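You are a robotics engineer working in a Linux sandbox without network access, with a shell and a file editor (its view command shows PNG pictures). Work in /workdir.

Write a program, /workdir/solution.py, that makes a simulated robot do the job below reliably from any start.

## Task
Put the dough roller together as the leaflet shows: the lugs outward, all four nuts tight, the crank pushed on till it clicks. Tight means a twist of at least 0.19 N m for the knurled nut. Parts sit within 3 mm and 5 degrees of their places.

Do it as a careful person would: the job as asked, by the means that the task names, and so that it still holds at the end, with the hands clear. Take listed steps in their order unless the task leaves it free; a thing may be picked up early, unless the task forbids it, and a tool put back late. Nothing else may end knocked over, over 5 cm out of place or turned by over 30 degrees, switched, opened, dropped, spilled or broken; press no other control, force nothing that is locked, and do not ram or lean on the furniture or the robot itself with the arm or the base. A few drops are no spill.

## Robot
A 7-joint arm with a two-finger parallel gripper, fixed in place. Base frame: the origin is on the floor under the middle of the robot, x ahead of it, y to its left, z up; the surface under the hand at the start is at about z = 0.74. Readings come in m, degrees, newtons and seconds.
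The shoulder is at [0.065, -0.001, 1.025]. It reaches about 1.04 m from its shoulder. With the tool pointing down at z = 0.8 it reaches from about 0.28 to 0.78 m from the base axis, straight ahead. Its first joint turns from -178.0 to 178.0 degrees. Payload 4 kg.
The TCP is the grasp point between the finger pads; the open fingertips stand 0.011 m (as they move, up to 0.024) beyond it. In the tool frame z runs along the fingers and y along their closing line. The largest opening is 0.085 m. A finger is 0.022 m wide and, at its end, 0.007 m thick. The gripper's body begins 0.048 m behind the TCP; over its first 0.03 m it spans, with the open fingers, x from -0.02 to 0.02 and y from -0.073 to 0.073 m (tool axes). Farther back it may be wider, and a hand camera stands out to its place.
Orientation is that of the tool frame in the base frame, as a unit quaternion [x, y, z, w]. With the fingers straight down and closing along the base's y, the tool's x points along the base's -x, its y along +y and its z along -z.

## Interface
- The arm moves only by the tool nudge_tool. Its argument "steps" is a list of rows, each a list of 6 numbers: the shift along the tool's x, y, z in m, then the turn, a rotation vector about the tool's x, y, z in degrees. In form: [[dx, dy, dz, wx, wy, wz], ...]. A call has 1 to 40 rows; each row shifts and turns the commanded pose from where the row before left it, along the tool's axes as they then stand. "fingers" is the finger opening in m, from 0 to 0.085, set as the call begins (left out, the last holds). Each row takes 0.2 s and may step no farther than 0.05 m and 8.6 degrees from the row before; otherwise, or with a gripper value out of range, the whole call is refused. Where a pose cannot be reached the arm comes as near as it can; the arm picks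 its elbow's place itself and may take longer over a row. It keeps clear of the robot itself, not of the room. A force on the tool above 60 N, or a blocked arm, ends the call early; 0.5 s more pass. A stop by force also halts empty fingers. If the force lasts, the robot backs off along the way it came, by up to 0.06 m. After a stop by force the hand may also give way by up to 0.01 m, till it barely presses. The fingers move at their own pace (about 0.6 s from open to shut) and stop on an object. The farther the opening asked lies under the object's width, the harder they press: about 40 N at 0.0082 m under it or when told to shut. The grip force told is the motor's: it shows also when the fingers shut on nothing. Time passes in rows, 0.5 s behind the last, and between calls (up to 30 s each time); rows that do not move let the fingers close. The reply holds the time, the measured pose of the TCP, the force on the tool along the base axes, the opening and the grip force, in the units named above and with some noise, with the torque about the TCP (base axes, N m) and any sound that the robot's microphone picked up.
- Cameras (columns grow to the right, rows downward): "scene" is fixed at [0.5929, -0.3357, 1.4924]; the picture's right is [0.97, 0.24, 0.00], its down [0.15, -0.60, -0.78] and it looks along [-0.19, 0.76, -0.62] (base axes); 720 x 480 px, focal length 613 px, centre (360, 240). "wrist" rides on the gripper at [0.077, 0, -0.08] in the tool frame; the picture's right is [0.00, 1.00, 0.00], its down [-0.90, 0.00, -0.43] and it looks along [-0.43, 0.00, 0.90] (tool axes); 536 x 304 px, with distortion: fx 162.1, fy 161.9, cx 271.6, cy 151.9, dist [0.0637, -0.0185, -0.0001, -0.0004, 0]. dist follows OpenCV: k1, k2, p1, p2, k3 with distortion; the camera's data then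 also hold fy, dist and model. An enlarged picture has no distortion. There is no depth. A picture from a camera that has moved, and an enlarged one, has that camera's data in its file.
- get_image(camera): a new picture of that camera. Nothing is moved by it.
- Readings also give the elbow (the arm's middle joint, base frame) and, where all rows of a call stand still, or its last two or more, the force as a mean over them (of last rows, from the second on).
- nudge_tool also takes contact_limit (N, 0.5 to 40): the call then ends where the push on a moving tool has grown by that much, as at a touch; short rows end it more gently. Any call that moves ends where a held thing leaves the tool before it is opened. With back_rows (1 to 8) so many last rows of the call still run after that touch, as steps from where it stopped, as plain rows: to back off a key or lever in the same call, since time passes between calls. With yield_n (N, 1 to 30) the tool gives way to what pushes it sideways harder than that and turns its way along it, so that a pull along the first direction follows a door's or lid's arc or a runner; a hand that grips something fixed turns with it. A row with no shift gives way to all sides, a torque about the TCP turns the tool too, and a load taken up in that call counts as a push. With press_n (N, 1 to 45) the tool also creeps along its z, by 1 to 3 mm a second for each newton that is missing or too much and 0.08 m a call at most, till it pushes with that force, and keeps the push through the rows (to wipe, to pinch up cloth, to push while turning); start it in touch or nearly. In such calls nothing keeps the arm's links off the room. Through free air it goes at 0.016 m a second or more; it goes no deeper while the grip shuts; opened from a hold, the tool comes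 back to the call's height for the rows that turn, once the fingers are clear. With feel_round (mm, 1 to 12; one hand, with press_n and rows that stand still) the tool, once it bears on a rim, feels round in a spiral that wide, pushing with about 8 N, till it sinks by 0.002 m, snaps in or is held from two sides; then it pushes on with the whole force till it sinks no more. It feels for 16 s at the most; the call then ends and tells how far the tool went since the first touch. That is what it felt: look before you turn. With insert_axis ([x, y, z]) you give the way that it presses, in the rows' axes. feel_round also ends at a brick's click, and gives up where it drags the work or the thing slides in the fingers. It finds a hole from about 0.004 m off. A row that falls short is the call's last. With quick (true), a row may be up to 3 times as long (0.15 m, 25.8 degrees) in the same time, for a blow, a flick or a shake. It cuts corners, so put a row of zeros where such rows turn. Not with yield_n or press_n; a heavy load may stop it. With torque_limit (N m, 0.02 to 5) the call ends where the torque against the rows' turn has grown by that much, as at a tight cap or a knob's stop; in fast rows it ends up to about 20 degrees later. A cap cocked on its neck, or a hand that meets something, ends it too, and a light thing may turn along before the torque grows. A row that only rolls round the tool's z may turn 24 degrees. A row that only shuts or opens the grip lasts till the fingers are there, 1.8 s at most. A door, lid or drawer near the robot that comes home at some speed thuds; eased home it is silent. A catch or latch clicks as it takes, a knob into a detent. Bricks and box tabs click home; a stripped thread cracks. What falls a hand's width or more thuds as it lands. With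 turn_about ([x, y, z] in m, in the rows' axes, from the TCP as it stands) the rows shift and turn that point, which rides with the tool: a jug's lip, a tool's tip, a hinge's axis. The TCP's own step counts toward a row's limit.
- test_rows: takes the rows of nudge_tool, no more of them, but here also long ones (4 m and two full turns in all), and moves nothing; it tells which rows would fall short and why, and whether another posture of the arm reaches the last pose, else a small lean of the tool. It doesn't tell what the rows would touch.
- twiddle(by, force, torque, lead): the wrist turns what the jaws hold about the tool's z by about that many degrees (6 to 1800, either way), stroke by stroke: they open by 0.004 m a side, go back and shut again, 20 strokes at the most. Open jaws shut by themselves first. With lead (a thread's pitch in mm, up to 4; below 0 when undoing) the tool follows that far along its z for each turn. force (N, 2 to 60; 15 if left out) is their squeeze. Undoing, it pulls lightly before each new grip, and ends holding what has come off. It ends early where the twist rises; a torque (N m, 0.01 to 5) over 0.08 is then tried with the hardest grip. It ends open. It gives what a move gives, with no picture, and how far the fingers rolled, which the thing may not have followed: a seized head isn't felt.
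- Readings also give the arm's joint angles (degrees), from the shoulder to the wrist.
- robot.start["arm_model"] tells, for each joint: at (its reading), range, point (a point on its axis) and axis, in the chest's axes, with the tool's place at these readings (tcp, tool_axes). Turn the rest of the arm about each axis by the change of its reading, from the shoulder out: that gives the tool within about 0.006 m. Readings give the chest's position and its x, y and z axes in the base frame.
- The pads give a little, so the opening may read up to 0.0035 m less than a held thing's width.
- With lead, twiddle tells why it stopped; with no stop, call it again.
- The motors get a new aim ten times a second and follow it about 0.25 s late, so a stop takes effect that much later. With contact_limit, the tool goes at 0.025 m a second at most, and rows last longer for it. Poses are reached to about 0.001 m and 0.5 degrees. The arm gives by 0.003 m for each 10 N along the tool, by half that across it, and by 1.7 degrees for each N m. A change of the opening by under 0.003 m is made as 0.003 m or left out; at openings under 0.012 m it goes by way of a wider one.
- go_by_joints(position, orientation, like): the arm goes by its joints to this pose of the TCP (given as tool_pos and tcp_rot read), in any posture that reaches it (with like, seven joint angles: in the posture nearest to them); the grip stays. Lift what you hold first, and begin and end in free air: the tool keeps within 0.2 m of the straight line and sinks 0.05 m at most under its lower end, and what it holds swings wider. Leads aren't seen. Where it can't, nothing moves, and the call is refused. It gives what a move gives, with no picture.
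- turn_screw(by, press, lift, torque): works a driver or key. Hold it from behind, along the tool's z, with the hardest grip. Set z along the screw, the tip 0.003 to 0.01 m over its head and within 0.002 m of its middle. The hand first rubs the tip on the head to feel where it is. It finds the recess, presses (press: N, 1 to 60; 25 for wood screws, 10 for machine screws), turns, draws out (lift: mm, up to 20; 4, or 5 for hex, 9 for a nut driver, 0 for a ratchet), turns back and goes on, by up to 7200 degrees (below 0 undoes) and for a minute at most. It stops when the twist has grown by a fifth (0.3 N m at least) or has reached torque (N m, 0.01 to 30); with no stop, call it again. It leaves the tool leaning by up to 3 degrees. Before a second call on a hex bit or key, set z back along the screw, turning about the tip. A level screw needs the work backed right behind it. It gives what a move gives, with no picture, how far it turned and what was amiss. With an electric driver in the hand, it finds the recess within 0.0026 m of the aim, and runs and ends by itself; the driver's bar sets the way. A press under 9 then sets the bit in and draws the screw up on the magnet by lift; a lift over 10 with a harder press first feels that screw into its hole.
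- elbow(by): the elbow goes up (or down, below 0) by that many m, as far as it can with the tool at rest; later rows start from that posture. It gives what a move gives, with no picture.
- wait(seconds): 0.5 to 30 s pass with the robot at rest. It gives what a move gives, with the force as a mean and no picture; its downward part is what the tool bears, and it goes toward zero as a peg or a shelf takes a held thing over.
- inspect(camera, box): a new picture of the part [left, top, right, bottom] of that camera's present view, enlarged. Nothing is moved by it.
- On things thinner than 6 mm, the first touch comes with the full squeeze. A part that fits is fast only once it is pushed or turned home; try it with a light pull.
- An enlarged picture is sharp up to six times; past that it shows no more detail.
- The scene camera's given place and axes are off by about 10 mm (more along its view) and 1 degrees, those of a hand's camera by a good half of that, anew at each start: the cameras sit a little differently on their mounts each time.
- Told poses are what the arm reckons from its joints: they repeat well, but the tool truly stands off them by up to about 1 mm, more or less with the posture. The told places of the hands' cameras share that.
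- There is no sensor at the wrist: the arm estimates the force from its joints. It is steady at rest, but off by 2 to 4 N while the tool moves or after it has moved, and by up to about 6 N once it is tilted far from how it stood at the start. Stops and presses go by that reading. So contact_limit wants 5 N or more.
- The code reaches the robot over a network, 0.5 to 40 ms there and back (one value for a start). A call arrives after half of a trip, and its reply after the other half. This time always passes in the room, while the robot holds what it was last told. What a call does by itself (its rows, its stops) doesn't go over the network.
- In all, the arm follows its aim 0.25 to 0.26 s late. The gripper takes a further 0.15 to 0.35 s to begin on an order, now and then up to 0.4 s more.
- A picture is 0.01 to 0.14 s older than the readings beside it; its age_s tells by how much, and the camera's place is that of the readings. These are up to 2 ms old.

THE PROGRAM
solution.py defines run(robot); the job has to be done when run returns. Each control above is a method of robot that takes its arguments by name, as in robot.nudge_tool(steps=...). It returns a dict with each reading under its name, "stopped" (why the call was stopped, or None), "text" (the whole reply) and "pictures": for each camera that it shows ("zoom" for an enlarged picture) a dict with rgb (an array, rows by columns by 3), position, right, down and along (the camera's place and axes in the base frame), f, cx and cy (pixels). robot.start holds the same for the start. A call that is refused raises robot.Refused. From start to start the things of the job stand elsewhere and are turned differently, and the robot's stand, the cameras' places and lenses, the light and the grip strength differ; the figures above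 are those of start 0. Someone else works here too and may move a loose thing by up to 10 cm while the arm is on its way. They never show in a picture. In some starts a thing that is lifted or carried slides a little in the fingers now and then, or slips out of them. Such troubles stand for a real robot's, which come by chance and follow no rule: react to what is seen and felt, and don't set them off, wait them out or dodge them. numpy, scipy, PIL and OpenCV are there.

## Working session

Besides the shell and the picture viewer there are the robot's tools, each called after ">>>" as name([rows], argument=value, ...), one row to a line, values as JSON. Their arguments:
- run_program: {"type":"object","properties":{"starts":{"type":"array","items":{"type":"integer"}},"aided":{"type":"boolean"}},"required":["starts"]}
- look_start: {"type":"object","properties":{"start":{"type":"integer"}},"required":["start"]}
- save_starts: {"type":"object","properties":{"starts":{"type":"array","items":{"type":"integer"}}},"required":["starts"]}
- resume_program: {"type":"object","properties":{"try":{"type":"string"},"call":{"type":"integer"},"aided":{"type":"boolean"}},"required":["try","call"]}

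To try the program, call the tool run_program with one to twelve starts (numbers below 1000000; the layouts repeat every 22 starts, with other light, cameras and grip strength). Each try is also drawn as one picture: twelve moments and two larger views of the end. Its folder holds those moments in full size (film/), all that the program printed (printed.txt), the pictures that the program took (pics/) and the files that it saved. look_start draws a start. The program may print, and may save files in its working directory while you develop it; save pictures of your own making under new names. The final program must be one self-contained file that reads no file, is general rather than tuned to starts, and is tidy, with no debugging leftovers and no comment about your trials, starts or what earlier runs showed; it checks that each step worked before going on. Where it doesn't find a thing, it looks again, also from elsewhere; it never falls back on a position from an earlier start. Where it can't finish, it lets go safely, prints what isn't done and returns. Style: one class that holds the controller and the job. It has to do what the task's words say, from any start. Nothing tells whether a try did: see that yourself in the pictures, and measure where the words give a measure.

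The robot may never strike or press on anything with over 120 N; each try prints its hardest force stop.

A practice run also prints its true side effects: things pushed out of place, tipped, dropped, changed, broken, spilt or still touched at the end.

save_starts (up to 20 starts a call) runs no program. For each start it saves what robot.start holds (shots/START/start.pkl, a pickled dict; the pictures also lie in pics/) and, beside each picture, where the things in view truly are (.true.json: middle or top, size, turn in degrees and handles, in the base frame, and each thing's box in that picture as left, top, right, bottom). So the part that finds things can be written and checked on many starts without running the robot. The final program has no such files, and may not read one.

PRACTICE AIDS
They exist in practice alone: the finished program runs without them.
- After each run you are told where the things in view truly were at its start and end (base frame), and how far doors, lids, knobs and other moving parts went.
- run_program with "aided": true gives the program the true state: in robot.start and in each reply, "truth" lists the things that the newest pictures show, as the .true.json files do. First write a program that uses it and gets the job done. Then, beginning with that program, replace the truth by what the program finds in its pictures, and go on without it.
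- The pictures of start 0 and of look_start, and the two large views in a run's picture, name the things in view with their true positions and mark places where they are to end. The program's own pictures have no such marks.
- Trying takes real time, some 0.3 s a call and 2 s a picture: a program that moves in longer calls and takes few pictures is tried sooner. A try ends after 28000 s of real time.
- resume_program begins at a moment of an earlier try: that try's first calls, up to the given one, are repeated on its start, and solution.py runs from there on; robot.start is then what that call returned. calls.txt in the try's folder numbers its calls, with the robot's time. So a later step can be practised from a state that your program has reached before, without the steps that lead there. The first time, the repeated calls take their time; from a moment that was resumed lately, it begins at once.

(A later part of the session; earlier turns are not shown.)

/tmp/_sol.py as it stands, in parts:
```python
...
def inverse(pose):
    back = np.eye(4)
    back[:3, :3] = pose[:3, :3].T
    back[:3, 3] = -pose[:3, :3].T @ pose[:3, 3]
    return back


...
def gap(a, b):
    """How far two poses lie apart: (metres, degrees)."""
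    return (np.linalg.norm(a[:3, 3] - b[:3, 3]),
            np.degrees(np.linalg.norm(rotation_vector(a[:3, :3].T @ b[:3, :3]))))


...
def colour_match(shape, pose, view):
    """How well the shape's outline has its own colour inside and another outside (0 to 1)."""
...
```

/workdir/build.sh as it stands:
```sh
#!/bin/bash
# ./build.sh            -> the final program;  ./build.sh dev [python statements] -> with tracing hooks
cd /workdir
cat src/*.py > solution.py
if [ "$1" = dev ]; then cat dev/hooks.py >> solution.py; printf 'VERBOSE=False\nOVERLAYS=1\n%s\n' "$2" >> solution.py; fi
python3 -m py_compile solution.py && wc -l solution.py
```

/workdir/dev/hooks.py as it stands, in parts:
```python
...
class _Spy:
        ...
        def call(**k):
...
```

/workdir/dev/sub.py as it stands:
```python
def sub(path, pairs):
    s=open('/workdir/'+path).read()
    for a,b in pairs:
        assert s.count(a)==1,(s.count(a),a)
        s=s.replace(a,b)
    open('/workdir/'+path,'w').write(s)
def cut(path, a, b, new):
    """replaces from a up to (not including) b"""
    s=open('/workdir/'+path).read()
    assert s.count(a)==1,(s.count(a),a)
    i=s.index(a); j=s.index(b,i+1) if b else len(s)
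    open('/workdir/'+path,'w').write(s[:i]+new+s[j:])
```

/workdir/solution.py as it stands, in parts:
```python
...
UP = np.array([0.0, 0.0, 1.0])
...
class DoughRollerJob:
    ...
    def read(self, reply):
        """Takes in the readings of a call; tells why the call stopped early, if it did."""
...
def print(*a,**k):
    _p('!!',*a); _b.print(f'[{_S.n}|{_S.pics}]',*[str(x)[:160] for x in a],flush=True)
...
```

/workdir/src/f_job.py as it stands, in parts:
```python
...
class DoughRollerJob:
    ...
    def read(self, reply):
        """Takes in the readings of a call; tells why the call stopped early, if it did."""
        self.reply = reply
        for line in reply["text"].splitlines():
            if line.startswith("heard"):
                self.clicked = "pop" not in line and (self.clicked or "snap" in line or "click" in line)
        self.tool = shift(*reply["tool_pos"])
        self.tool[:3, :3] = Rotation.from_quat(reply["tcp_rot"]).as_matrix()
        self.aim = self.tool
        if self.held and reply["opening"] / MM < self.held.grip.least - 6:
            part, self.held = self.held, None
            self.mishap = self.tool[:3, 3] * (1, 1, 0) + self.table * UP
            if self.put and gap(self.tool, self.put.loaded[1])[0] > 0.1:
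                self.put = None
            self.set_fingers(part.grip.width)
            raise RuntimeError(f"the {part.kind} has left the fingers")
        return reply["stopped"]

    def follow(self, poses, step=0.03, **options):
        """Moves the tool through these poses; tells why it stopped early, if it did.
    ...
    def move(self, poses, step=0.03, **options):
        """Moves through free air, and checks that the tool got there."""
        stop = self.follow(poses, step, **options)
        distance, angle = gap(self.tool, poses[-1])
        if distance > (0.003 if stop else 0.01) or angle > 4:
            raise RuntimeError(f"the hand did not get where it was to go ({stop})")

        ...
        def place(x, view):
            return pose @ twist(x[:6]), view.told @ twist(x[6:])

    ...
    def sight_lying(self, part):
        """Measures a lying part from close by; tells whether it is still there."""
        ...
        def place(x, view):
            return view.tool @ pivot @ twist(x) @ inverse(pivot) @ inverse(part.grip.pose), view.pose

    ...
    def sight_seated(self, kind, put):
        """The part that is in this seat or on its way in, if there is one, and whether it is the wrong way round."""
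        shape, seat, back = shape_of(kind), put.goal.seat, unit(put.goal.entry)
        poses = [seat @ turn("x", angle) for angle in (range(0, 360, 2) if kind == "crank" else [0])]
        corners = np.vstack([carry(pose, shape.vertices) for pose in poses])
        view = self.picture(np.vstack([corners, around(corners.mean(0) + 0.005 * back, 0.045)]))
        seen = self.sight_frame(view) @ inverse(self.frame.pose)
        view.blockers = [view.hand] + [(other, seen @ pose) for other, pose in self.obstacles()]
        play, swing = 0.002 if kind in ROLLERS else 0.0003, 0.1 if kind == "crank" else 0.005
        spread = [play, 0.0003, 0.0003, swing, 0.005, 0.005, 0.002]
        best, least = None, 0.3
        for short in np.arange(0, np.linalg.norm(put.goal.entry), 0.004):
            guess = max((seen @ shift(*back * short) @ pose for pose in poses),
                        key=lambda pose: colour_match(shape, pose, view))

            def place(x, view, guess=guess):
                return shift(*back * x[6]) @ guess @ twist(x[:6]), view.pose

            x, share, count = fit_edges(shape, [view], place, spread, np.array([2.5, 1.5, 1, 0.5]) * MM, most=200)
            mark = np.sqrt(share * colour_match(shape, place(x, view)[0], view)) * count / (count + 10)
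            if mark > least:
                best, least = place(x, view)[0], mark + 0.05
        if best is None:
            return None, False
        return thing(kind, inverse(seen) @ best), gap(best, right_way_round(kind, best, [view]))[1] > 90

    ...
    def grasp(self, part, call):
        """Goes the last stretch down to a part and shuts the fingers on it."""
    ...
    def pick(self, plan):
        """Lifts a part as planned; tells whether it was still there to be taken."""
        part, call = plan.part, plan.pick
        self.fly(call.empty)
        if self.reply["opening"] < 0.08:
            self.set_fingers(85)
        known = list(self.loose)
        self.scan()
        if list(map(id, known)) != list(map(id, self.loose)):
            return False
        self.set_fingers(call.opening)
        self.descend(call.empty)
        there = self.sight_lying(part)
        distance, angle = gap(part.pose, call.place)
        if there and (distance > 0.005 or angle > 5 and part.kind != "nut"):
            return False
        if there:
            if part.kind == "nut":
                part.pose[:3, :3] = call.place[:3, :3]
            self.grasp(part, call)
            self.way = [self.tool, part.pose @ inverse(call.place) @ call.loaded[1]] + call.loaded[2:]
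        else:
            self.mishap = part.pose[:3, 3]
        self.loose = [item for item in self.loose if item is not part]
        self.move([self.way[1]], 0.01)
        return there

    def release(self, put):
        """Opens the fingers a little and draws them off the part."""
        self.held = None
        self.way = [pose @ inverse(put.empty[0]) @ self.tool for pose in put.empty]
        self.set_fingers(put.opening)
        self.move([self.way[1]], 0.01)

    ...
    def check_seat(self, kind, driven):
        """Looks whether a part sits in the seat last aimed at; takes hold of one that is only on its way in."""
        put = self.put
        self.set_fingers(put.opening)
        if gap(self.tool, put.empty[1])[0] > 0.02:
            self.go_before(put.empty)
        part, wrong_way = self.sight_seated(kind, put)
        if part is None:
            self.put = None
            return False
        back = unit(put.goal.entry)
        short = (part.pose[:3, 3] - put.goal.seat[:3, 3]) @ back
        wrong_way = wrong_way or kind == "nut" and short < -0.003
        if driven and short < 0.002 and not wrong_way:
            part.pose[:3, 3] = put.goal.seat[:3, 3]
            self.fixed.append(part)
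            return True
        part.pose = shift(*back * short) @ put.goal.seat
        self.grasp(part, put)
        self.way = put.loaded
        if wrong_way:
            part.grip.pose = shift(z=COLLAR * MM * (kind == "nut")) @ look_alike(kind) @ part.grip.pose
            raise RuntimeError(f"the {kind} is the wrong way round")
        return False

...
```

```bash
cd /workdir && python3 - <<'E'
import sys; sys.path.insert(0,'dev')
from sub import sub
sub('src/f_job.py',[
('''        """Lifts a part as planned; tells whether it was still there to be taken."""''',
 '''        """Lifts a part as planned; tells whether it was still there, and came free."""'''),
('''        there = self.sight_lying(part)
        distance, angle = gap(part.pose, call.place)
        if there and (distance > 0.005 or angle > 5 and part.kind != "nut"):
            return False
        if there:
            if part.kind == "nut":
                part.pose[:3, :3] = call.place[:3, :3]
            self.grasp(part, call)
            self.way = [self.tool, part.pose @ inverse(call.place) @ call.loaded[1]] + call.loaded[2:]
        else:
            self.mishap = part.pose[:3, 3]
        self.loose = [item for item in self.loose if item is not part]
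        self.move([self.way[1]], 0.01)
        return there
''','''        if self.sight_lying(part):
            distance, angle = gap(part.pose, call.place)
            if distance > 0.005 or angle > 5 and part.kind != "nut":
                return False
            if part.kind == "nut":
                part.pose[:3, :3] = call.place[:3, :3]
            self.grasp(part, call)
        self.loose = [item for item in self.loose if item is not part]
        if self.held:
            self.way = [self.tool, part.pose @ inverse(call.place) @ call.loaded[1]] + call.loaded[2:]
            if not self.follow([self.way[1]], 0.01) or gap(self.tool, self.way[1])[0] < 0.005:
                return True
            self.bad_grips.append(self.way[0])
            self.release(call)
        self.mishap = part.pose[:3, 3]
        return False
'''),
('''        """The part that is in this seat or on its way in, if there is one, and whether it is the wrong way round."""''',
 '''        """The part that is in this seat or on its way in, if there is one, and whether it is the wrong way round.

        A nut mirrors the colours round it, so its edges alone will do.
        """'''),
('''        best, least = None, 0.3
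''','''        best, least = None, 0.37
'''),
('''            mark = np.sqrt(share * colour_match(shape, place(x, view)[0], view)) * count / (count + 10)
''','''            colour = max(colour_match(shape, place(x, view)[0], view), share * (kind == "nut"))
            mark = np.sqrt(share * colour) * count / (count + 10)
'''),
('''        part, wrong_way = self.sight_seated(kind, put)
        if part is None:
            self.put = None
''','''        part, wrong_way = self.sight_seated(kind, put)
        if part is None and len(put.empty) > 2:
            self.move([put.empty[2]])
            part, wrong_way = self.sight_seated(kind, put)
        if part is None:
            self.put = None
'''),
])
E
grep -n "def leave" -A12 src/f_job.py; export OMP_NUM_THREADS=1 OPENBLAS_NUM_THREADS=1; K="bush,spacer,pressure block,driving roller,idle roller,crank,nut,bridge"; (python3 dev/t_seat.py "$K" 031 027 > /tmp/s1.txt & python3 dev/t_seat.py "$K" 030 029 > /tmp/s2.txt; wait); cat /tmp/s1.txt /tmp/s2.txt > /tmp/seat_c.txt; wc -l /tmp/seat_c.txt; grep " own .* none" /tmp/seat_c.txt; grep ownNone /tmp/seat_c.txt; grep " empty .* found" /tmp/seat_c.txt
```

```text
105:    def leave(self):
106-        """Goes up the rest of the way that the hand is on."""
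107-        if len(self.way) > 1:
108-            ahead = 1 + int(np.argmin([min(gap(pose, self.tool)[0] for pose in between(a, b, 0.003))
109-                                       for a, b in zip(self.way, self.way[1:])]))
110-            if ahead == 1 and gap(self.tool, self.way[1])[0] > 0.004:
111-                self.move([self.way[1]], 0.01)
112-            if len(self.way) > 2:
113-                self.move(self.way[max(ahead, 2):])
114-        self.way = []
115-
116-    def back_out(self):
117-        """Gets the hand into free air after a mishap: by the way it came, or else straight up."""
1137 /tmp/seat_c.txt
027_start2002 50 ownNone bush none share 0.33 col 0.04 n 197 | mark 0.13
031_start2020 105 ownNone nut found share 0.56 col 0.16 n 157 | mark 0.30
031_start2023 133 ownNone nut none share 0.12 col 0.08 n 168 | mark 0.10
029_start2002 165 ownNone crank none share 0.12 col 0.14 n 231 | mark 0.13
029_start2013 165 ownNone crank none share 0.11 col 0.09 n 246 | mark 0.13
029_start2014 183 ownNone crank found share 0.56 col 0.75 n 271 | mark 0.65
030_start2027 173 ownNone crank none share 0.14 col 0.14 n 230 | mark 0.14
027_start2002 215 empty nut found share 0.51 col 0.92 n 31 | mark 0.69
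027_start9 145 empty nut found share 0.41 col 0.51 n 16 | mark 0.46
029_start2014 150 empty nut found share 0.55 col 1.00 n 19 | mark 0.74
030_start2020 117 empty nut found share 0.34 col 0.77 n 12 | mark 0.51
```

```bash
cd /workdir && python3 - <<'E'
import sys; sys.path.insert(0,'dev')
from sub import sub
sub('src/f_job.py',[
('''        if part is None:
            self.put = None
''','''        if part is None:
            self.put, self.mishap = None, np.r_[put.goal.seat[:2, 3], self.table]
'''),
('''            self.mishap = self.tool[:3, 3] * (1, 1, 0) + self.table * UP
''','''            self.mishap = np.r_[self.tool[:2, 3], self.table]
''')])
E
./build.sh && cp solution.py dev/old/solution_032.py && awk 'length>120' solution.py; ./build.sh dev; sed -n '/    def pick/,/    def release/p' src/f_job.py
```

```text
2037 solution.py
2187 solution.py
    def pick(self, plan):
        """Lifts a part as planned; tells whether it was still there, and came free."""
        part, call = plan.part, plan.pick
        self.fly(call.empty)
        if self.reply["opening"] < 0.08:
            self.set_fingers(85)
        known = list(self.loose)
        self.scan()
        if list(map(id, known)) != list(map(id, self.loose)):
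            return False
        self.set_fingers(call.opening)
        self.descend(call.empty)
        if self.sight_lying(part):
            distance, angle = gap(part.pose, call.place)
            if distance > 0.005 or angle > 5 and part.kind != "nut":
                return False
            if part.kind == "nut":
                part.pose[:3, :3] = call.place[:3, :3]
            self.grasp(part, call)
        self.loose = [item for item in self.loose if item is not part]
        if self.held:
            self.way = [self.tool, part.pose @ inverse(call.place) @ call.loaded[1]] + call.loaded[2:]
            if not self.follow([self.way[1]], 0.01) or gap(self.tool, self.way[1])[0] < 0.005:
                return True
            self.bad_grips.append(self.way[0])
            self.release(call)
        self.mishap = part.pose[:3, 3]
        return False

    def release(self, put):
```

>>> run_program(starts=[2020,2034,2039,2040,2041,2042,2043,2044,2045,2046,2047,2048], aided=true)

```text
start 2020: the program ran to its end; ended at 1958 s after 623 calls; force stops 0; side effects: none; picture: runs/032_start2020/film.png
truly, at the start (base frame, m): brass bush middle [0.478, 0.2, 0.75], turned -19.0 degrees; brass bush middle [0.558, -0.007, 0.75], turned 6.0 degrees; spacer block middle [0.759, 0.209, 0.763], turned 136.0 degrees; spacer block middle [0.688, -0.011, 0.763], turned -159.0 degrees; pressure block middle [0.583, 0.16, 0.75], turned 36.0 degrees; pressure block middle [0.415, 0.056, 0.75], turned -130.0 degrees; driving roller middle [0.511, 0.587, 0.774], turned -179.0 degrees; idle roller middle [0.601, 0.607, 0.774], turned -179.0 degrees; bearing bridge middle [0.411, 0.472, 0.746], turned -179.0 degrees; bearing bridge middle [0.469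, 0.365, 0.746], turned 5.0 degrees; knurled nut middle [0.417, 0.232, 0.748], turned 105.0 degrees; knurled nut middle [0.482, 0.289, 0.748], turned 33.0 degrees; knurled nut middle [0.693, 0.203, 0.748], turned 4.0 degrees; crank middle [0.731, 0.093, 0.752], turned -7.0 degrees
truly, at the end (base frame, m): brass bush middle [0.59, 0.244, 0.82], turned -90.0 degrees; brass bush middle [0.59, 0.456, 0.82], turned 90.0 degrees; spacer block middle [0.59, 0.456, 0.853], turned 90.0 degrees; spacer block middle [0.59, 0.244, 0.853], turned -90.0 degrees; pressure block middle [0.59, 0.244, 0.886], turned -90.0 degrees; pressure block middle [0.59, 0.456, 0.886], turned 89.0 degrees; driving roller middle [0.59, 0.333, 0.829], turned -180.0 degrees; idle roller middle [0.59, 0.35, 0.875], turned -180.0 degrees; bearing bridge middle [0.59, 0.252, 0.902], turned 90.0 degrees; bearing bridge middle [0.59, 0.447, 0.902], turned -90.0 degrees; knurled nut middle [0.561, 0.447, 0.916], turned -177.0 degrees; knurled nut middle [0.619, 0.447, 0.916], turned 41.0 degrees; knurled nut middle [0.561, 0.253, 0.916], turned 21.0 degrees; knurled nut middle [0.619, 0.253, 0.916], turned -78.0 degrees; crank middle [0.595, 0.176, 0.797], turned 0.0 degrees
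[622|135] The dough roller is put together.
[623|135] END wall 1929 cpu 215 fitted 15 clock 1958.5

start 2034: the program ran to its end; ended at 2058 s after 724 calls; force stops 0; side effects: none; picture: runs/032_start2034/film.png
truly, at the start (base frame, m): brass bush middle [0.458, -0.601, 0.75], turned 147.0 degrees; brass bush middle [0.253, -0.62, 0.75], turned -77.0 degrees; spacer block middle [0.331, -0.401, 0.763], turned -167.0 degrees; spacer block middle [0.334, -0.509, 0.763], turned 58.0 degrees; pressure block middle [0.564, -0.552, 0.75], turned 160.0 degrees; pressure block middle [0.258, -0.464, 0.75], turned 87.0 degrees; driving roller middle [0.399, -0.092, 0.774], turned 178.0 degrees; idle roller middle [0.489, -0.076, 0.774], turned 178.0 degrees; bearing bridge middle [0.256, -0.039, 0.746], turned -111.0 degrees; bearing bridge middle [0.265, -0.322, 0.746], turned 80.0 degrees; knurled nut middle [0.297, 0.071, 0.748], turned 1.0 degrees; knurled nut middle [0.532, -0.245, 0.748], turned 30.0 degrees; knurled nut middle [0.323, -0.593, 0.748], turned 167.0 degrees; crank middle [0.499, -0.71, 0.752], turned 8.0 degrees
truly, at the end (base frame, m): brass bush middle [0.44, -0.506, 0.82], turned -90.0 degrees; spacer block middle [0.44, -0.506, 0.853], turned -90.0 degrees; pressure block middle [0.44, -0.506, 0.886], turned -90.0 degrees; pressure block middle [0.44, -0.294, 0.886], turned 90.0 degrees; driving roller middle [0.441, -0.417, 0.829], turned -180.0 degrees; idle roller middle [0.44, -0.401, 0.875], turned -180.0 degrees; bearing bridge middle [0.439, -0.497, 0.902], turned 90.0 degrees; bearing bridge middle [0.441, -0.302, 0.902], turned 90.0 degrees; knurled nut middle [0.469, -0.497, 0.916], turned -13.0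 degrees; knurled nut middle [0.469, -0.303, 0.916], turned 90.0 degrees; knurled nut middle [0.411, -0.497, 0.916], turned -11.0 degrees; knurled nut middle [0.411, -0.303, 0.916], turned -120.0 degrees; crank middle [0.442, -0.574, 0.796], turned 0.0 degrees
[564|136] nut: the nut has left the fingers
[723|163] The dough roller is put together.
[724|163] END wall 1872 cpu 147 fitted 15 clock 2058.2

start 2039: the program ran to its end; ended at 2016 s after 623 calls; force stops 0; side effects: none; picture: runs/032_start2039/film.png
truly, at the start (base frame, m): brass bush middle [0.57, -0.14, 0.75], turned -81.0 degrees; brass bush middle [0.433, -0.332, 0.75], turned -18.0 degrees; spacer block middle [0.355, -0.112, 0.763], turned -9.0 degrees; spacer block middle [0.449, -0.053, 0.763], turned -70.0 degrees; pressure block middle [0.406, -0.237, 0.75], turned 57.0 degrees; pressure block middle [0.613, -0.065, 0.75], turned 117.0 degrees; driving roller middle [0.538, 0.426, 0.774], turned 161.0 degrees; idle roller middle [0.629, 0.414, 0.774], turned 161.0 degrees; bearing bridge middle [0.394, 0.565, 0.746], turned 14.0 degrees; bearing bridge middle [0.445, 0.262, 0.746], turned -86.0 degrees; knurled nut middle [0.519, 0.257, 0.748], turned -87.0 degrees; knurled nut middle [0.441, 0.094, 0.748], turned 5.0 degrees; knurled nut middle [0.385, 0.126, 0.748], turned -173.0 degrees; knurled nut middle [0.759, 0.068, 0.748], turned -101.0 degrees; crank middle [0.718, -0.191, 0.752], turned -3.0 degrees
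truly, at the end (base frame, m): brass bush middle [0.54, -0.006, 0.82], turned -90.0 degrees; spacer block middle [0.54, -0.006, 0.853], turned -90.0 degrees; pressure block middle [0.54, -0.006, 0.886], turned -90.0 degrees; driving roller middle [0.541, 0.082, 0.829], turned -180.0 degrees; idle roller middle [0.54, 0.1, 0.875], turned -180.0 degrees; bearing bridge middle [0.541, 0.002, 0.902], turned -90.0 degrees; bearing bridge middle [0.541, 0.197, 0.902], turned -90.0 degrees; knurled nut middle [0.569, 0.003, 0.916], turned -100.0 degrees; knurled nut middle [0.569, 0.197, 0.916], turned -80.0 degrees; knurled nut middle [0.511, 0.197, 0.916], turned -114.0 degrees; knurled nut middle [0.511, 0.003, 0.916], turned -54.0 degrees; crank middle [0.544, -0.075, 0.797], turned 0.0 degrees
[278|73] idle roller: the idle roller did not go in
[622|135] The dough roller is put together.
[623|135] END wall 2006 cpu 128 fitted 15 clock 2015.6

start 2040: the program ran to its end; ended at 1964 s after 626 calls; force stops 0; side effects: none; picture: runs/032_start2040/film.png
truly, at the start (base frame, m): brass bush middle [-0.011, -0.678, 0.75], turned -90.0 degrees; brass bush middle [0.226, -0.32, 0.75], turned 43.0 degrees; spacer block middle [0.169, -0.785, 0.763], turned 89.0 degrees; spacer block middle [0.095, -0.327, 0.763], turned 119.0 degrees; pressure block middle [0.159, -0.402, 0.75], turned 82.0 degrees; pressure block middle [-0.014, -0.326, 0.75], turned 78.0 degrees; driving roller middle [0.624, -0.477, 0.774], turned 74.0 degrees; idle roller middle [0.618, -0.569, 0.774], turned 74.0 degrees; bearing bridge middle [0.328, -0.339, 0.746], turned -77.0 degrees; bearing bridge middle [0.66, -0.354, 0.746], turned -74.0 degrees; knurled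 nut middle [0.481, -0.286, 0.748], turned -119.0 degrees; knurled nut middle [0.211, -0.414, 0.748], turned -10.0 degrees; knurled nut middle [0.242, -0.587, 0.748], turned -54.0 degrees; knurled nut middle [0.024, -0.456, 0.748], turned -113.0 degrees; crank middle [0.044, -0.554, 0.752], turned -62.0 degrees
truly, at the end (base frame, m): brass bush middle [0.244, -0.49, 0.82], turned -180.0 degrees; spacer block middle [0.244, -0.49, 0.853], turned -180.0 degrees; pressure block middle [0.244, -0.49, 0.886], turned 180.0 degrees; driving roller middle [0.332, -0.49, 0.829], turned 90.0 degrees; idle roller middle [0.349, -0.49, 0.875], turned 90.0 degrees; bearing bridge middle [0.447, -0.491, 0.902], turned -180.0 degrees; bearing bridge middle [0.252, -0.489, 0.902], turned -180.0 degrees; knurled nut middle [0.447, -0.519, 0.916], turned -83.0 degrees; knurled nut middle [0.253, -0.461, 0.916], turned -96.0 degrees; knurled nut middle [0.253, -0.519, 0.916], turned 116.0 degrees; knurled nut middle [0.447, -0.461, 0.916], turned -23.0 degrees; crank middle [0.175, -0.493, 0.797], turned -90.0 degrees
[625|125] The dough roller is put together.
[626|125] END wall 1860 cpu 112 fitted 15 clock 1964.0

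start 2041: the program ran to its end; ended at 1886 s after 622 calls; force stops 0; side effects: none; picture: runs/032_start2041/film.png
truly, at the start (base frame, m): brass bush middle [0.357, 0.155, 0.75], turned 105.0 degrees; brass bush middle [0.582, 0.055, 0.75], turned 61.0 degrees; spacer block middle [0.662, 0.435, 0.763], turned -80.0 degrees; spacer block middle [0.494, 0.264, 0.763], turned 111.0 degrees; pressure block middle [0.47, 0.188, 0.75], turned -97.0 degrees; pressure block middle [0.734, 0.305, 0.75], turned 75.0 degrees; driving roller middle [0.17, 0.631, 0.774], turned -147.0 degrees; idle roller middle [0.235, 0.696, 0.774], turned -147.0 degrees; bearing bridge middle [0.163, 0.484, 0.746], turned -139.0 degrees; bearing bridge middle [0.242, 0.292, 0.746], turned -113.0 degrees; knurled nut middle [0.509, 0.095, 0.748], turned -140.0 degrees; knurled nut middle [0.577, 0.184, 0.748], turned -91.0 degrees; knurled nut middle [0.154, 0.428, 0.748], turned 115.0 degrees; knurled nut middle [0.329, 0.274, 0.748], turned 120.0 degrees; crank middle [0.582, 0.34, 0.752], turned 53.0 degrees
truly, at the end (base frame, m): brass bush middle [0.457, 0.307, 0.82], turned -45.0 degrees; spacer block middle [0.457, 0.307, 0.853], turned -45.0 degrees; pressure block middle [0.307, 0.457, 0.886], turned 135.0 degrees; pressure block middle [0.457, 0.307, 0.886], turned -45.0 degrees; driving roller middle [0.395, 0.37, 0.829], turned -135.0 degrees; idle roller middle [0.382, 0.382, 0.875], turned -135.0 degrees; bearing bridge middle [0.313, 0.451, 0.902], turned -45.0 degrees; bearing bridge middle [0.451, 0.313, 0.902], turned -45.0 degrees; knurled nut middle [0.471, 0.334, 0.916], turned -65.0 degrees; knurled nut middle [0.43, 0.293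, 0.916], turned -13.0 degrees; knurled nut middle [0.334, 0.471, 0.916], turned 145.0 degrees; knurled nut middle [0.293, 0.43, 0.916], turned 157.0 degrees; crank middle [0.507, 0.26, 0.796], turned 45.0 degrees
[621|138] The dough roller is put together.
[622|138] END wall 1686 cpu 111 fitted 15 clock 1886.0

start 2042: the program ran to its end; ended at 2027 s after 658 calls; force stops 0; side effects: none; picture: runs/032_start2042/film.png
truly, at the start (base frame, m): brass bush middle [0.478, 0.2, 0.75], turned -19.0 degrees; brass bush middle [0.558, -0.007, 0.75], turned 6.0 degrees; spacer block middle [0.759, 0.209, 0.763], turned 136.0 degrees; spacer block middle [0.688, -0.011, 0.763], turned -159.0 degrees; pressure block middle [0.583, 0.16, 0.75], turned 36.0 degrees; pressure block middle [0.415, 0.056, 0.75], turned -130.0 degrees; driving roller middle [0.511, 0.587, 0.774], turned -179.0 degrees; idle roller middle [0.601, 0.607, 0.774], turned -179.0 degrees; bearing bridge middle [0.411, 0.472, 0.746], turned -179.0 degrees; bearing bridge middle [0.469, 0.365, 0.746], turned 5.0 degrees; knurled nut middle [0.417, 0.232, 0.748], turned 105.0 degrees; knurled nut middle [0.482, 0.289, 0.748], turned 33.0 degrees; knurled nut middle [0.693, 0.203, 0.748], turned 4.0 degrees; knurled nut middle [0.719, 0.275, 0.748], turned 100.0 degrees; crank middle [0.731, 0.093, 0.752], turned -7.0 degrees
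truly, at the end (base frame, m): brass bush middle [0.59, 0.244, 0.82], turned -90.0 degrees; spacer block middle [0.59, 0.244, 0.853], turned -90.0 degrees; pressure block middle [0.59, 0.244, 0.886], turned -90.0 degrees; pressure block middle [0.59, 0.456, 0.886], turned 90.0 degrees; driving roller middle [0.59, 0.332, 0.829], turned 180.0 degrees; idle roller middle [0.59, 0.349, 0.875], turned 180.0 degrees; bearing bridge middle [0.59, 0.253, 0.902], turned 90.0 degrees; bearing bridge middle [0.591, 0.448, 0.902], turned -90.0 degrees; knurled nut middle [0.561, 0.447, 0.916], turned 164.0 degrees; knurled nut middle [0.619, 0.447, 0.916], turned 50.0 degrees; knurled nut middle [0.561, 0.253, 0.916], turned 15.0 degrees; knurled nut middle [0.619, 0.253, 0.916], turned -79.0 degrees; crank middle [0.598, 0.175, 0.797], turned 0.0 degrees
[657|142] The dough roller is put together.
[658|142] END wall 2004 cpu 228 fitted 15 clock 2027.2

start 2043: the program ran to its end; ended at 1968 s after 663 calls; force stops 0; side effects: none; picture: runs/032_start2043/film.png
truly, at the start (base frame, m): brass bush middle [0.409, 0.184, 0.75], turned 57.0 degrees; brass bush middle [0.805, 0.156, 0.75], turned -152.0 degrees; spacer block middle [0.547, 0.183, 0.763], turned 49.0 degrees; spacer block middle [0.684, 0.21, 0.763], turned -167.0 degrees; pressure block middle [0.605, 0.121, 0.75], turned 58.0 degrees; pressure block middle [0.605, 0.284, 0.75], turned 168.0 degrees; driving roller middle [0.242, 0.594, 0.774], turned -129.0 degrees; idle roller middle [0.284, 0.676, 0.774], turned -129.0 degrees; bearing bridge middle [0.05, 0.653, 0.746], turned 136.0 degrees; bearing bridge middle [0.26, 0.373, 0.746], turned 65.0 degrees; knurled nut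 middle [0.556, 0.085, 0.748], turned -8.0 degrees; knurled nut middle [0.344, 0.328, 0.748], turned 112.0 degrees; knurled nut middle [0.083, 0.577, 0.748], turned -72.0 degrees; knurled nut middle [0.601, -0.042, 0.748], turned -18.0 degrees; crank middle [0.715, 0.426, 0.752], turned 63.0 degrees
truly, at the end (base frame, m): brass bush middle [0.527, 0.307, 0.82], turned -45.0 degrees; spacer block middle [0.528, 0.306, 0.853], turned -45.0 degrees; pressure block middle [0.378, 0.457, 0.886], turned 135.0 degrees; pressure block middle [0.528, 0.307, 0.886], turned -45.0 degrees; driving roller middle [0.466, 0.369, 0.829], turned -135.0 degrees; idle roller middle [0.454, 0.381, 0.875], turned -135.0 degrees; bearing bridge middle [0.521, 0.313, 0.902], turned 134.0 degrees; bearing bridge middle [0.384, 0.451, 0.902], turned 135.0 degrees; knurled nut middle [0.501, 0.293, 0.916], turned 72.0 degrees; knurled nut middle [0.405, 0.471, 0.916], turned -141.0 degrees; knurled nut middle [0.364, 0.43, 0.916], turned -56.0 degrees; knurled nut middle [0.542, 0.334, 0.916], turned 73.0 degrees; crank middle [0.58, 0.262, 0.797], turned 45.0 degrees
[179|57] spacer: the spacer has left the fingers
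[582|131] crank: the crank has left the fingers
[662|149] The dough roller is put together.
[663|149] END wall 1803 cpu 133 fitted 15 clock 1967.7

start 2044: the program ran to its end; ended at 1996 s after 612 calls; force stops 0; side effects: none; picture: runs/032_start2044/film.png
truly, at the start (base frame, m): brass bush middle [0.368, -0.182, 0.75], turned 177.0 degrees; brass bush middle [0.369, -0.072, 0.75], turned 87.0 degrees; spacer block middle [0.475, -0.154, 0.763], turned 17.0 degrees; spacer block middle [0.688, 0.091, 0.763], turned -81.0 degrees; pressure block middle [0.346, -0.258, 0.75], turned -77.0 degrees; pressure block middle [0.642, -0.422, 0.75], turned -88.0 degrees; driving roller middle [0.484, 0.299, 0.774], turned 177.0 degrees; idle roller middle [0.575, 0.313, 0.774], turned 177.0 degrees; bearing bridge middle [0.693, 0.18, 0.746], turned -108.0 degrees; bearing bridge middle [0.371, 0.376, 0.746], turned 108.0 degrees; knurled nut middle [0.365, 0.274, 0.748], turned 11.0 degrees; knurled nut middle [0.37, 0.021, 0.748], turned -107.0 degrees; knurled nut middle [0.591, -0.265, 0.748], turned 143.0 degrees; knurled nut middle [0.416, -0.347, 0.748], turned 48.0 degrees; crank middle [0.7, -0.243, 0.752], turned 21.0 degrees
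truly, at the end (base frame, m): brass bush middle [0.54, -0.106, 0.82], turned -90.0 degrees; brass bush middle [0.54, 0.106, 0.82], turned 90.0 degrees; spacer block middle [0.54, -0.106, 0.853], turned -90.0 degrees; spacer block middle [0.54, 0.106, 0.853], turned 90.0 degrees; pressure block middle [0.54, 0.106, 0.886], turned 89.0 degrees; pressure block middle [0.54, -0.106, 0.886], turned -90.0 degrees; driving roller middle [0.541, -0.018, 0.829], turned -180.0 degrees; idle roller middle [0.54, 0.0, 0.875], turned -180.0 degrees; bearing bridge middle [0.54, 0.097, 0.902], turned -90.0 degrees; bearing bridge middle [0.541, -0.098, 0.902], turned 90.0 degrees; knurled nut middle [0.511, 0.097, 0.916], turned 26.0 degrees; knurled nut middle [0.569, 0.097, 0.916], turned -44.0 degrees; knurled nut middle [0.511, -0.097, 0.916], turned -138.0 degrees; knurled nut middle [0.569, -0.097, 0.916], turned 139.0 degrees; crank middle [0.542, -0.175, 0.796], turned 0.0 degrees
[611|126] The dough roller is put together.
[612|126] END wall 1914 cpu 145 fitted 15 clock 1995.8

start 2045: the program ran to its end; ended at 2397 s after 847 calls; force stops 0; side effects: none; picture: runs/032_start2045/film.png
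truly, at the start (base frame, m): brass bush middle [0.451, 0.091, 0.75], turned 36.0 degrees; brass bush middle [0.646, 0.243, 0.75], turned -179.0 degrees; spacer block middle [0.439, 0.222, 0.763], turned -7.0 degrees; spacer block middle [0.656, 0.147, 0.763], turned 35.0 degrees; pressure block middle [0.837, 0.232, 0.75], turned -57.0 degrees; pressure block middle [0.749, -0.049, 0.75], turned 34.0 degrees; driving roller middle [0.269, 0.561, 0.774], turned -163.0 degrees; idle roller middle [0.35, 0.605, 0.774], turned -163.0 degrees; bearing bridge middle [0.092, 0.504, 0.746], turned 14.0 degrees; bearing bridge middle [0.165, 0.391, 0.746], turned -58.0 degrees; knurled nut middle [0.345, 0.33, 0.748], turned -152.0 degrees; knurled nut middle [0.238, 0.363, 0.748], turned -134.0 degrees; knurled nut middle [0.55, 0.501, 0.748], turned 112.0 degrees; crank middle [0.731, 0.321, 0.752], turned 36.0 degrees
truly, at the end (base frame, m): brass bush middle [0.563, 0.271, 0.82], turned -45.0 degrees; spacer block middle [0.563, 0.271, 0.853], turned -45.0 degrees; pressure block middle [0.563, 0.271, 0.886], turned -45.0 degrees; pressure block middle [0.413, 0.422, 0.886], turned 135.0 degrees; driving roller middle [0.501, 0.334, 0.829], turned -135.0 degrees; idle roller middle [0.488, 0.347, 0.875], turned -135.0 degrees; bearing bridge middle [0.557, 0.278, 0.902], turned -45.0 degrees; bearing bridge middle [0.419, 0.416, 0.902], turned -45.0 degrees; knurled nut middle [0.44, 0.435, 0.916], turned -26.0 degrees; knurled nut middle [0.577, 0.298, 0.916], turned 2.0 degrees; knurled nut middle [0.399, 0.394, 0.916], turned -87.0 degrees; knurled nut middle [0.536, 0.257, 0.916], turned 7.0 degrees; crank middle [0.614, 0.225, 0.797], turned 45.0 degrees
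[408|105] bridge: the bridge has left the fingers
[427|106] looking: the arm did not get across (None)
[451|106] looking: the hand did not get where it was to go (None)
[452|106] backing out: the hand did not get where it was to go (None)
[453|106] backing out: the hand did not get where it was to go (None)
[595|131] nut: the nut did not get tight
[742|155] crank: the crank has left the fingers
[787|168] crank: the crank has left the fingers
[846|182] The dough roller is put together.
[847|182] END wall 2228 cpu 192 fitted 15 clock 2397.2

start 2046: the program ran to its end; ended at 2019 s after 689 calls; force stops 0; side effects: none; picture: runs/032_start2046/film.png
truly, at the start (base frame, m): brass bush middle [0.563, 0.406, 0.75], turned 95.0 degrees; brass bush middle [0.557, 0.205, 0.75], turned 8.0 degrees; spacer block middle [0.369, 0.274, 0.763], turned -120.0 degrees; spacer block middle [0.744, 0.236, 0.763], turned -78.0 degrees; pressure block middle [0.545, 0.551, 0.75], turned -15.0 degrees; pressure block middle [0.622, 0.451, 0.75], turned 163.0 degrees; driving roller middle [0.141, 0.631, 0.774], turned -135.0 degrees; idle roller middle [0.192, 0.708, 0.774], turned -135.0 degrees; bearing bridge middle [0.035, 0.529, 0.746], turned -127.0 degrees; bearing bridge middle [0.26, 0.752, 0.746], turned -173.0 degrees; knurled nut middle [0.232, 0.379, 0.748], turned 83.0 degrees; knurled nut middle [0.149, 0.521, 0.748], turned 146.0 degrees; knurled nut middle [0.316, 0.332, 0.748], turned 157.0 degrees; knurled nut middle [0.208, 0.481, 0.748], turned 118.0 degrees; crank middle [0.693, 0.392, 0.752], turned 45.0 degrees
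truly, at the end (base frame, m): brass bush middle [0.457, 0.377, 0.82], turned -45.0 degrees; spacer block middle [0.457, 0.378, 0.853], turned -45.0 degrees; pressure block middle [0.457, 0.378, 0.886], turned -45.0 degrees; pressure block middle [0.307, 0.527, 0.886], turned 135.0 degrees; driving roller middle [0.394, 0.44, 0.829], turned -135.0 degrees; idle roller middle [0.382, 0.452, 0.875], turned -135.0 degrees; bearing bridge middle [0.451, 0.383, 0.902], turned 135.0 degrees; bearing bridge middle [0.313, 0.522, 0.902], turned 135.0 degrees; knurled nut middle [0.293, 0.501, 0.916], turned 140.0 degrees; knurled nut middle [0.471, 0.404, 0.916], turned 162.0 degrees; knurled nut middle [0.43, 0.363, 0.916], turned -158.0 degrees; knurled nut middle [0.334, 0.542, 0.916], turned 166.0 degrees; crank middle [0.51, 0.334, 0.797], turned 45.0 degrees
[134|46] bush: the bush has left the fingers
[171|56] bush: the bush has left the fingers
[206|65] bush: the bush has left the fingers
[240|74] bush: the fingers did not close on the bush as they should
[564|140] nut: the nut could not be turned (the grip shut on nothing)
[688|159] The dough roller is put together.
[689|159] END wall 1830 cpu 144 fitted 15 clock 2018.9

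start 2047: the program ran to its end; ended at 2072 s after 693 calls; force stops 0; side effects: none; picture: runs/032_start2047/film.png
truly, at the start (base frame, m): brass bush middle [0.455, 0.082, 0.75], turned -92.0 degrees; brass bush middle [0.503, -0.009, 0.75], turned -85.0 degrees; spacer block middle [0.212, 0.321, 0.763], turned 63.0 degrees; spacer block middle [0.612, 0.14, 0.763], turned -67.0 degrees; pressure block middle [0.339, 0.245, 0.75], turned 141.0 degrees; pressure block middle [0.577, 0.274, 0.75], turned 71.0 degrees; driving roller middle [0.065, 0.55, 0.774], turned -138.0 degrees; idle roller middle [0.119, 0.625, 0.774], turned -138.0 degrees; bearing bridge middle [0.288, 0.593, 0.746], turned -53.0 degrees; bearing bridge middle [0.242, 0.219, 0.746], turned 77.0 degrees; knurled nut middle [0.151, 0.395, 0.748], turned -84.0 degrees; knurled nut middle [0.513, 0.476, 0.748], turned 34.0 degrees; knurled nut middle [0.504, 0.394, 0.748], turned -63.0 degrees; knurled nut middle [0.542, 0.187, 0.748], turned -155.0 degrees; crank middle [0.674, 0.336, 0.752], turned 22.0 degrees
truly, at the end (base frame, m): brass bush middle [0.422, 0.342, 0.82], turned -45.0 degrees; spacer block middle [0.422, 0.342, 0.853], turned -45.0 degrees; pressure block middle [0.272, 0.492, 0.886], turned 134.0 degrees; pressure block middle [0.422, 0.342, 0.886], turned -45.0 degrees; driving roller middle [0.359, 0.405, 0.829], turned -135.0 degrees; idle roller middle [0.347, 0.417, 0.875], turned -135.0 degrees; bearing bridge middle [0.416, 0.348, 0.902], turned -45.0 degrees; bearing bridge middle [0.277, 0.486, 0.902], turned -45.0 degrees; knurled nut middle [0.299, 0.506, 0.916], turned -36.0 degrees; knurled nut middle [0.436, 0.369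, 0.916], turned 139.0 degrees; knurled nut middle [0.395, 0.328, 0.916], turned 1.0 degrees; knurled nut middle [0.257, 0.465, 0.916], turned -49.0 degrees; crank middle [0.473, 0.297, 0.797], turned 45.0 degrees
[343|87] bridge: the bridge has left the fingers
[692|148] The dough roller is put together.
[693|148] END wall 1975 cpu 139 fitted 15 clock 2071.8

start 2048: the program ran to its end; ended at 2500 s after 886 calls; force stops 0; side effects: none; picture: runs/032_start2048/film.png
truly, at the start (base frame, m): brass bush middle [0.674, -0.06, 0.75], turned 159.0 degrees; brass bush middle [0.309, -0.001, 0.75], turned 79.0 degrees; spacer block middle [0.404, -0.119, 0.763], turned 178.0 degrees; spacer block middle [0.821, -0.118, 0.763], turned -106.0 degrees; pressure block middle [0.487, -0.306, 0.75], turned -26.0 degrees; pressure block middle [0.372, -0.229, 0.75], turned -109.0 degrees; driving roller middle [0.453, 0.366, 0.774], turned 165.0 degrees; idle roller middle [0.545, 0.36, 0.774], turned 165.0 degrees; bearing bridge middle [0.548, 0.18, 0.746], turned -128.0 degrees; bearing bridge middle [0.34, 0.062, 0.746], turned -82.0 degrees; knurled nut middle [0.358, 0.121, 0.748], turned 7.0 degrees; knurled nut middle [0.319, 0.352, 0.748], turned 37.0 degrees; knurled nut middle [0.267, -0.173, 0.748], turned 169.0 degrees; knurled nut middle [0.323, 0.193, 0.748], turned 87.0 degrees; crank middle [0.524, -0.148, 0.752], turned 26.0 degrees
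truly, at the end (base frame, m): brass bush middle [0.49, -0.056, 0.82], turned -90.0 degrees; brass bush middle [0.49, 0.156, 0.82], turned 90.0 degrees; spacer block middle [0.49, 0.156, 0.853], turned 90.0 degrees; spacer block middle [0.49, -0.056, 0.853], turned -90.0 degrees; pressure block middle [0.49, -0.056, 0.886], turned -90.0 degrees; pressure block middle [0.49, 0.156, 0.886], turned 90.0 degrees; driving roller middle [0.49, 0.033, 0.829], turned 180.0 degrees; idle roller middle [0.49, 0.05, 0.875], turned -180.0 degrees; bearing bridge middle [0.49, -0.047, 0.902], turned 90.0 degrees; bearing bridge middle [0.489, 0.147, 0.902], turned -90.0 degrees; knurled nut middle [0.519, 0.147, 0.916], turned 42.0 degrees; knurled nut middle [0.461, 0.147, 0.916], turned 52.0 degrees; knurled nut middle [0.461, -0.047, 0.916], turned -114.0 degrees; knurled nut middle [0.519, -0.047, 0.916], turned 91.0 degrees; crank middle [0.49, -0.124, 0.796], turned 1.0 degrees
[480|112] nut: the nut has left the fingers
[643|143] nut: the nut has left the fingers
[707|161] nut: the nut has left the fingers
[885|195] The dough roller is put together.
[886|195] END wall 2265 cpu 168 fitted 15 clock 2499.7
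```

```bash
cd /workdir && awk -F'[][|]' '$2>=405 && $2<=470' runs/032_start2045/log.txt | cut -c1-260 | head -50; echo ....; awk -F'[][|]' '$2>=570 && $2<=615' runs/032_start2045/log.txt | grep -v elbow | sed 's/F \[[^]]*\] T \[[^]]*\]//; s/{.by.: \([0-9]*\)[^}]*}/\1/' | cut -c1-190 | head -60
```

```text
[407|105]    . nudge_tool 5 {} t 747.0 F [1.4, -0.5, -0.7] T [0.26, 0.17, -0.21] op 0.0 26.0 j [79.0, 30.0, -1.0, 120.0, 9.0, 28.0, -57.0] | stopped in row 5: the held thing left the tool
[408|105] !! bridge: the bridge has left the fingers
[409|105] search ['bridge'] mishap [-267.0, -222.0, 0.0]
[413|106] scan 6 -> 6 missing ['bridge']
[415|106] REFUSED go_by_joints it found no way there; nothing moved
[417|106] REFUSED go_by_joints it found no way there; nothing moved
[418|106] REFUSED go_by_joints it found no way there; nothing moved
[419|106] REFUSED go_by_joints it found no way there; nothing moved
[421|106] REFUSED go_by_joints it found no way there; nothing moved
[423|106] REFUSED go_by_joints it found no way there; nothing moved
[424|106] REFUSED go_by_joints it found no way there; nothing moved
[426|106] REFUSED go_by_joints it found no way there; nothing moved
[427|106] !! looking: the arm did not get across (None)
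[428|106] REFUSED go_by_joints it found no way there; nothing moved
[429|106] REFUSED go_by_joints it found no way there; nothing moved
[430|106] REFUSED go_by_joints it found no way there; nothing moved
[431|106] REFUSED go_by_joints it found no way there; nothing moved
[433|106] REFUSED go_by_joints it found no way there; nothing moved
[435|106] REFUSED go_by_joints it found no way there; nothing moved
[436|106] REFUSED go_by_joints it found no way there; nothing moved
[438|106] REFUSED go_by_joints it found no way there; nothing moved
[440|106] REFUSED go_by_joints it found no way there; nothing moved
[441|106] REFUSED go_by_joints it found no way there; nothing moved
[442|106] REFUSED go_by_joints it found no way there; nothing moved
[444|106] REFUSED go_by_joints it found no way there; nothing moved
[446|106] REFUSED go_by_joints it found no way there; nothing moved
[447|106] REFUSED go_by_joints it found no way there; nothing moved
[449|106] REFUSED go_by_joints it found no way there; nothing moved
[451|106] !! looking: the hand did not get where it was to go (None)
[452|106] !! backing out: the hand did not get where it was to go (None)
[453|106] !! backing out: the hand did not get where it was to go (None)
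[464|110] recognise 2 ['bridge'] [-260.0, -200.0, 10.0] [[0.81, 0.81, 0.81]] -> ('bridge', '[-260.6, -201.3, -0.1] yaw 156.6 tilt 2.2', 'err [1.2, 0.5, -0.3] yaw 111.6 vs -68.0 tilt 0') 6.5s
[464|110] searched; unfound set() [('leaflet', '[-303.1, 218.2, 0.7] yaw -4.9 tilt 0.0'), ('cradle', '[-302.1, 45.4, 0.1] yaw -28.2 tilt 0.0')]
[464|110] choose bridge seat w22 cost 19 at [-260.6, -201.3, -0.1] yaw 156.6 tilt 2.2 lean 5>-138 j4 118 j6 25 j7 -73 3.9s
....
[570|129] sight_lying True [0.65, 0.65] [-189.0, -164.8, 0.4] yaw 30.5 tilt 0.0 err [0.6, 0.4, 0.2] yaw -14.6 vs -134.0 tilt 0
[575|130] sight_held share 0.66 0.67 166 moved [-0.6, -0.1, 0.1] 0.7 0.2s [-189.0, -164.5, 40.1] yaw 44.8 tilt 0.9 err [0.8, 0.5, -0.1] yaw -0.2 vs -135.0 tilt 0
[575|130] route 20 0.1s [64.0, 33.0, 0.0, 113.0, -0.0, 34.0, -4.0] [50.0, 31.0, 0.0, 75.0, 1.0, 74.0, 85.0]
[579|130] carried t 7.7 j [49.0, 32.0, -2.0, 75.0, 2.0, 74.0, 84.0] miss [0.0008, 0.2019]
[581|131] sight_held share 0.76 0.76 167 moved [-0.4, 0.1, 0.4] -0.5 0.3s [-96.4, -28.7, 185.2] yaw 120.1 tilt 0.7 err [0.3, 0.1, -1.0] yaw 75.1 vs -59.0 tilt 1
[581|131] sight_frame share 0.77 37 x [-0.01, 0.02, 0.03, -0.16, -0.03, -0.24]
[585|131] settled [-0.3, 0.08, -0.22] 0.25 lean 0>176 j4 78 j6 69 j7 85
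[585|131] short 17.78 off [-0.3, 0.08, 17.78] F [1.6, 0.8, -0.6]
[586|131]    . nudge_tool 4 {'contact_limit': 6.0} t 1198.8  op 0.0252 32.3 j [48.0, 33.0, -2.0, 79.0, 1.0, 68.0, 85.0] | stopped in row 4: touch
[586|131] short 11.48 off [-0.16, -0.06, 11.48] F [1.8, 1.0, -0.2]
[587|131] short 13.58 off [-0.02, 0.22, 13.58] F [1.3, 0.8, -1.0]
[588|131]    . nudge_tool 3 {'contact_limit': 6.0} t 1200.9  op 0.0252 33.3 j [48.0, 33.0, -2.0, 79.0, 1.0, 68.0, 85.0] | stopped in row 3: touch
[588|131] short 11.58 off [-0.02, -0.06, 11.58] F [1.1, 1.2, 0.1]
[589|131]    . nudge_tool 3 {'press_n': 8.0, 'feel_round': 3.0, 'insert_axis': [-0.001, -0.002, 1.0]} t 1218.4  op 0.0252 32.4 j [47.0, 34.0, -4.0, 80.0, 2.0, 66.0, 84.0] | the tool went sin
[589|131] short 3.98 off [0.26, -0.49, 3.98] F [0.1, -0.3, 6.9]
[590|131]    . twiddle 0 360 t 1240.7  op 0.0385 0.1 j [63.0, 34.0, 25.0, 82.0, -16.0, 67.0, -81.0] | fingers rolled: 360.0 / strokes: 3
[590|131] short 2.68 off [1.18, -0.42, 2.68] F [0.1, 0.6, -0.1]
[591|131]    . twiddle 0 360 t 1272.9  op 0.0385 0.1 j [58.0, 33.0, 15.0, 82.0, -11.0, 65.0, -86.0] | fingers rolled: 360.0 / strokes: 4
[591|131] short 1.58 off [1.25, -0.77, 1.58] F [0.8, 1.5, 0.8]
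[592|131]    . twiddle 0 360 t 1305.3  op 0.0385 0.1 j [56.0, 33.0, 12.0, 82.0, -9.0, 64.0, -88.0] | fingers rolled: 360.0 / strokes: 4
[592|131] short 0.38 off [1.89, -0.7, 0.38] F [1.4, -0.3, -0.8]
[593|131]    . twiddle 0 360 t 1337.5  op 0.0385 0.0 j [54.0, 32.0, 10.0, 83.0, -8.0, 63.0, -88.0] | fingers rolled: 360.0 / strokes: 4
[593|131] short 0.08 off [1.11, -0.77, 0.08] F [2.3, -0.6, -1.1]
[594|131]    . twiddle 0 360 t 1390.2  op 0.0381 0.0 j [88.0, 59.0, 90.0, 84.0, -62.0, 92.0, -109.0] | fingers rolled: 360.0 / strokes: 7
[594|131] short -3.02 off [-1.15, 4.88, -3.02] F [1.9, -0.8, -0.3]
[595|131]    . twiddle 0 360 t 1422.8  op 0.0381 0.1 j [79.0, 39.0, 52.0, 86.0, -35.0, 69.0, -127.0] | fingers rolled: 360.0 / strokes: 3
[595|131] short -5.82 off [1.54, -1.06, -5.82] F [1.3, -2.1, 0.2]
[595|131] !! nut: the nut did not get tight
[601|132] sight_frame share 0.66 123 x [-0.3, 0.08, -0.05, -0.43, -0.15, -0.44]
[601|132] sight_seated nut [0.73, 0.72, 0.24, 0.27, 0.26] ([-0.21, -0.14, 0.01], 0.74, 'err [0.5, 0.3, -0.2] yaw 75.0 vs -62.0 tilt 0')
[604|132] short -0.42 off [-0.8, -0.28, -0.42] F [1.3, -1.9, 2.0]
[605|132]    . twiddle 0 360 t 1457.3  op 0.0385 0.1 j [50.0, 34.0, 1.0, 80.0, -1.0, 67.0, 67.0] | fingers rolled: 11.0 / strokes: 2 / stopped: the twist at the wrist rose to the torque aske
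[605|132] short -0.32 off [-0.65, 0.57, -0.32] F [1.3, -0.4, -0.1]
[606|132]    . twiddle 0 90 t 1469.7  op 0.0385 0.0 j [51.0, 34.0, 3.0, 80.0, -2.0, 66.0, 56.0] | fingers rolled: 1.0 / strokes: 2 / stopped: the twist at the wrist rose to the torque asked 
[610|133] sight_frame share 0.71 129 x [-0.07, 0.15, 0.65, -0.27, -0.38, -0.32]
[610|133] sight_seated nut [0.73, 0.72, 0.25, 0.3, 0.28] ([-0.13, -0.13, -0.85], 0.67, 'err [0.5, 0.2, -1.0] yaw 75.0 vs -87.0 tilt 0')
[610|133] == fitted nut clock 1473.3
[610|133] choose nut STAGE w26 cost 22 at [-65.6, 153.3, -0.1] yaw 45.0 tilt 0.0 lean 40>-165 j4 45 j6 71 j7 69 8.8s
```

```bash
cd /workdir && ./build.sh && cmp solution.py dev/old/solution_032.py && echo same; awk 'length>120' solution.py; cat src/a_head.py; grep -n "open(\|pickle\|truth\|import \|^class \|print(" solution.py; python3 - <<'E'
import ast,re
src=open('/workdir/solution.py').read(); t=ast.parse(src)
names=[n.name for n in ast.walk(t) if isinstance(n,ast.FunctionDef)]
names+=[x.id for n in t.body if isinstance(n,ast.Assign) for tg in n.targets for x in ast.walk(tg) if isinstance(x,ast.Name)]
names+=[(a.asname or a.name) for n in t.body if isinstance(n,(ast.Import,ast.ImportFrom)) for a in n.names]
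print('unused:',[n for n in set(names) if len(re.findall(r'\b'+n+r'\b',src))<2])
E
grep -n -i "trial\|start [0-9]\|earlier run\|debug\|TODO" solution.py
```

```text
2037 solution.py
same
"""Puts the dough roller together as its leaflet shows.

Every thing is modelled as a few convex solids. The models serve three ends: their edges are fitted
to the pictures of the hand camera, they hide one another in those pictures, and they keep the hand
clear of the room. Lengths are in metres unless marked mm; poses are 4 x 4 matrices.
"""
import re
from functools import lru_cache, partial
from heapq import heappop, heappush
from itertools import product
from types import SimpleNamespace as Record

import cv2
import numpy as np
from scipy.spatial import ConvexHull
from scipy.spatial.transform import Rotation

MM = 0.001
UP = np.array([0.0, 0.0, 1.0])
LOW, BERTH, STRIDE = 0.055, 0.02, 0.03  # a load's least height, its distance from things, and its route's grid
BENT = 8  # the least bend of the wrist on such a route, in degrees
COLOURS = ("green", "red", "brass", "pale", "black", "wood")
7:import re
8:from functools import lru_cache, partial
9:from heapq import heappop, heappush
10:from itertools import product
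11:from types import SimpleNamespace as Record
13:import cv2
14:import numpy as np
15:from scipy.spatial import ConvexHull
16:from scipy.spatial.transform import Rotation
1076:class DoughRollerJob:
1165:                print(f"backing out: {trouble}")
1484:                    print(f"looking: {trouble}")
2002:                print(f"{kind}: {trouble}")
2011:            print(f"letting go: {trouble}")
2025:            print("The dough roller is put together.")
2029:            print(f"Not finished: {trouble}. Still to fit:",
unused: ['__init__']
```

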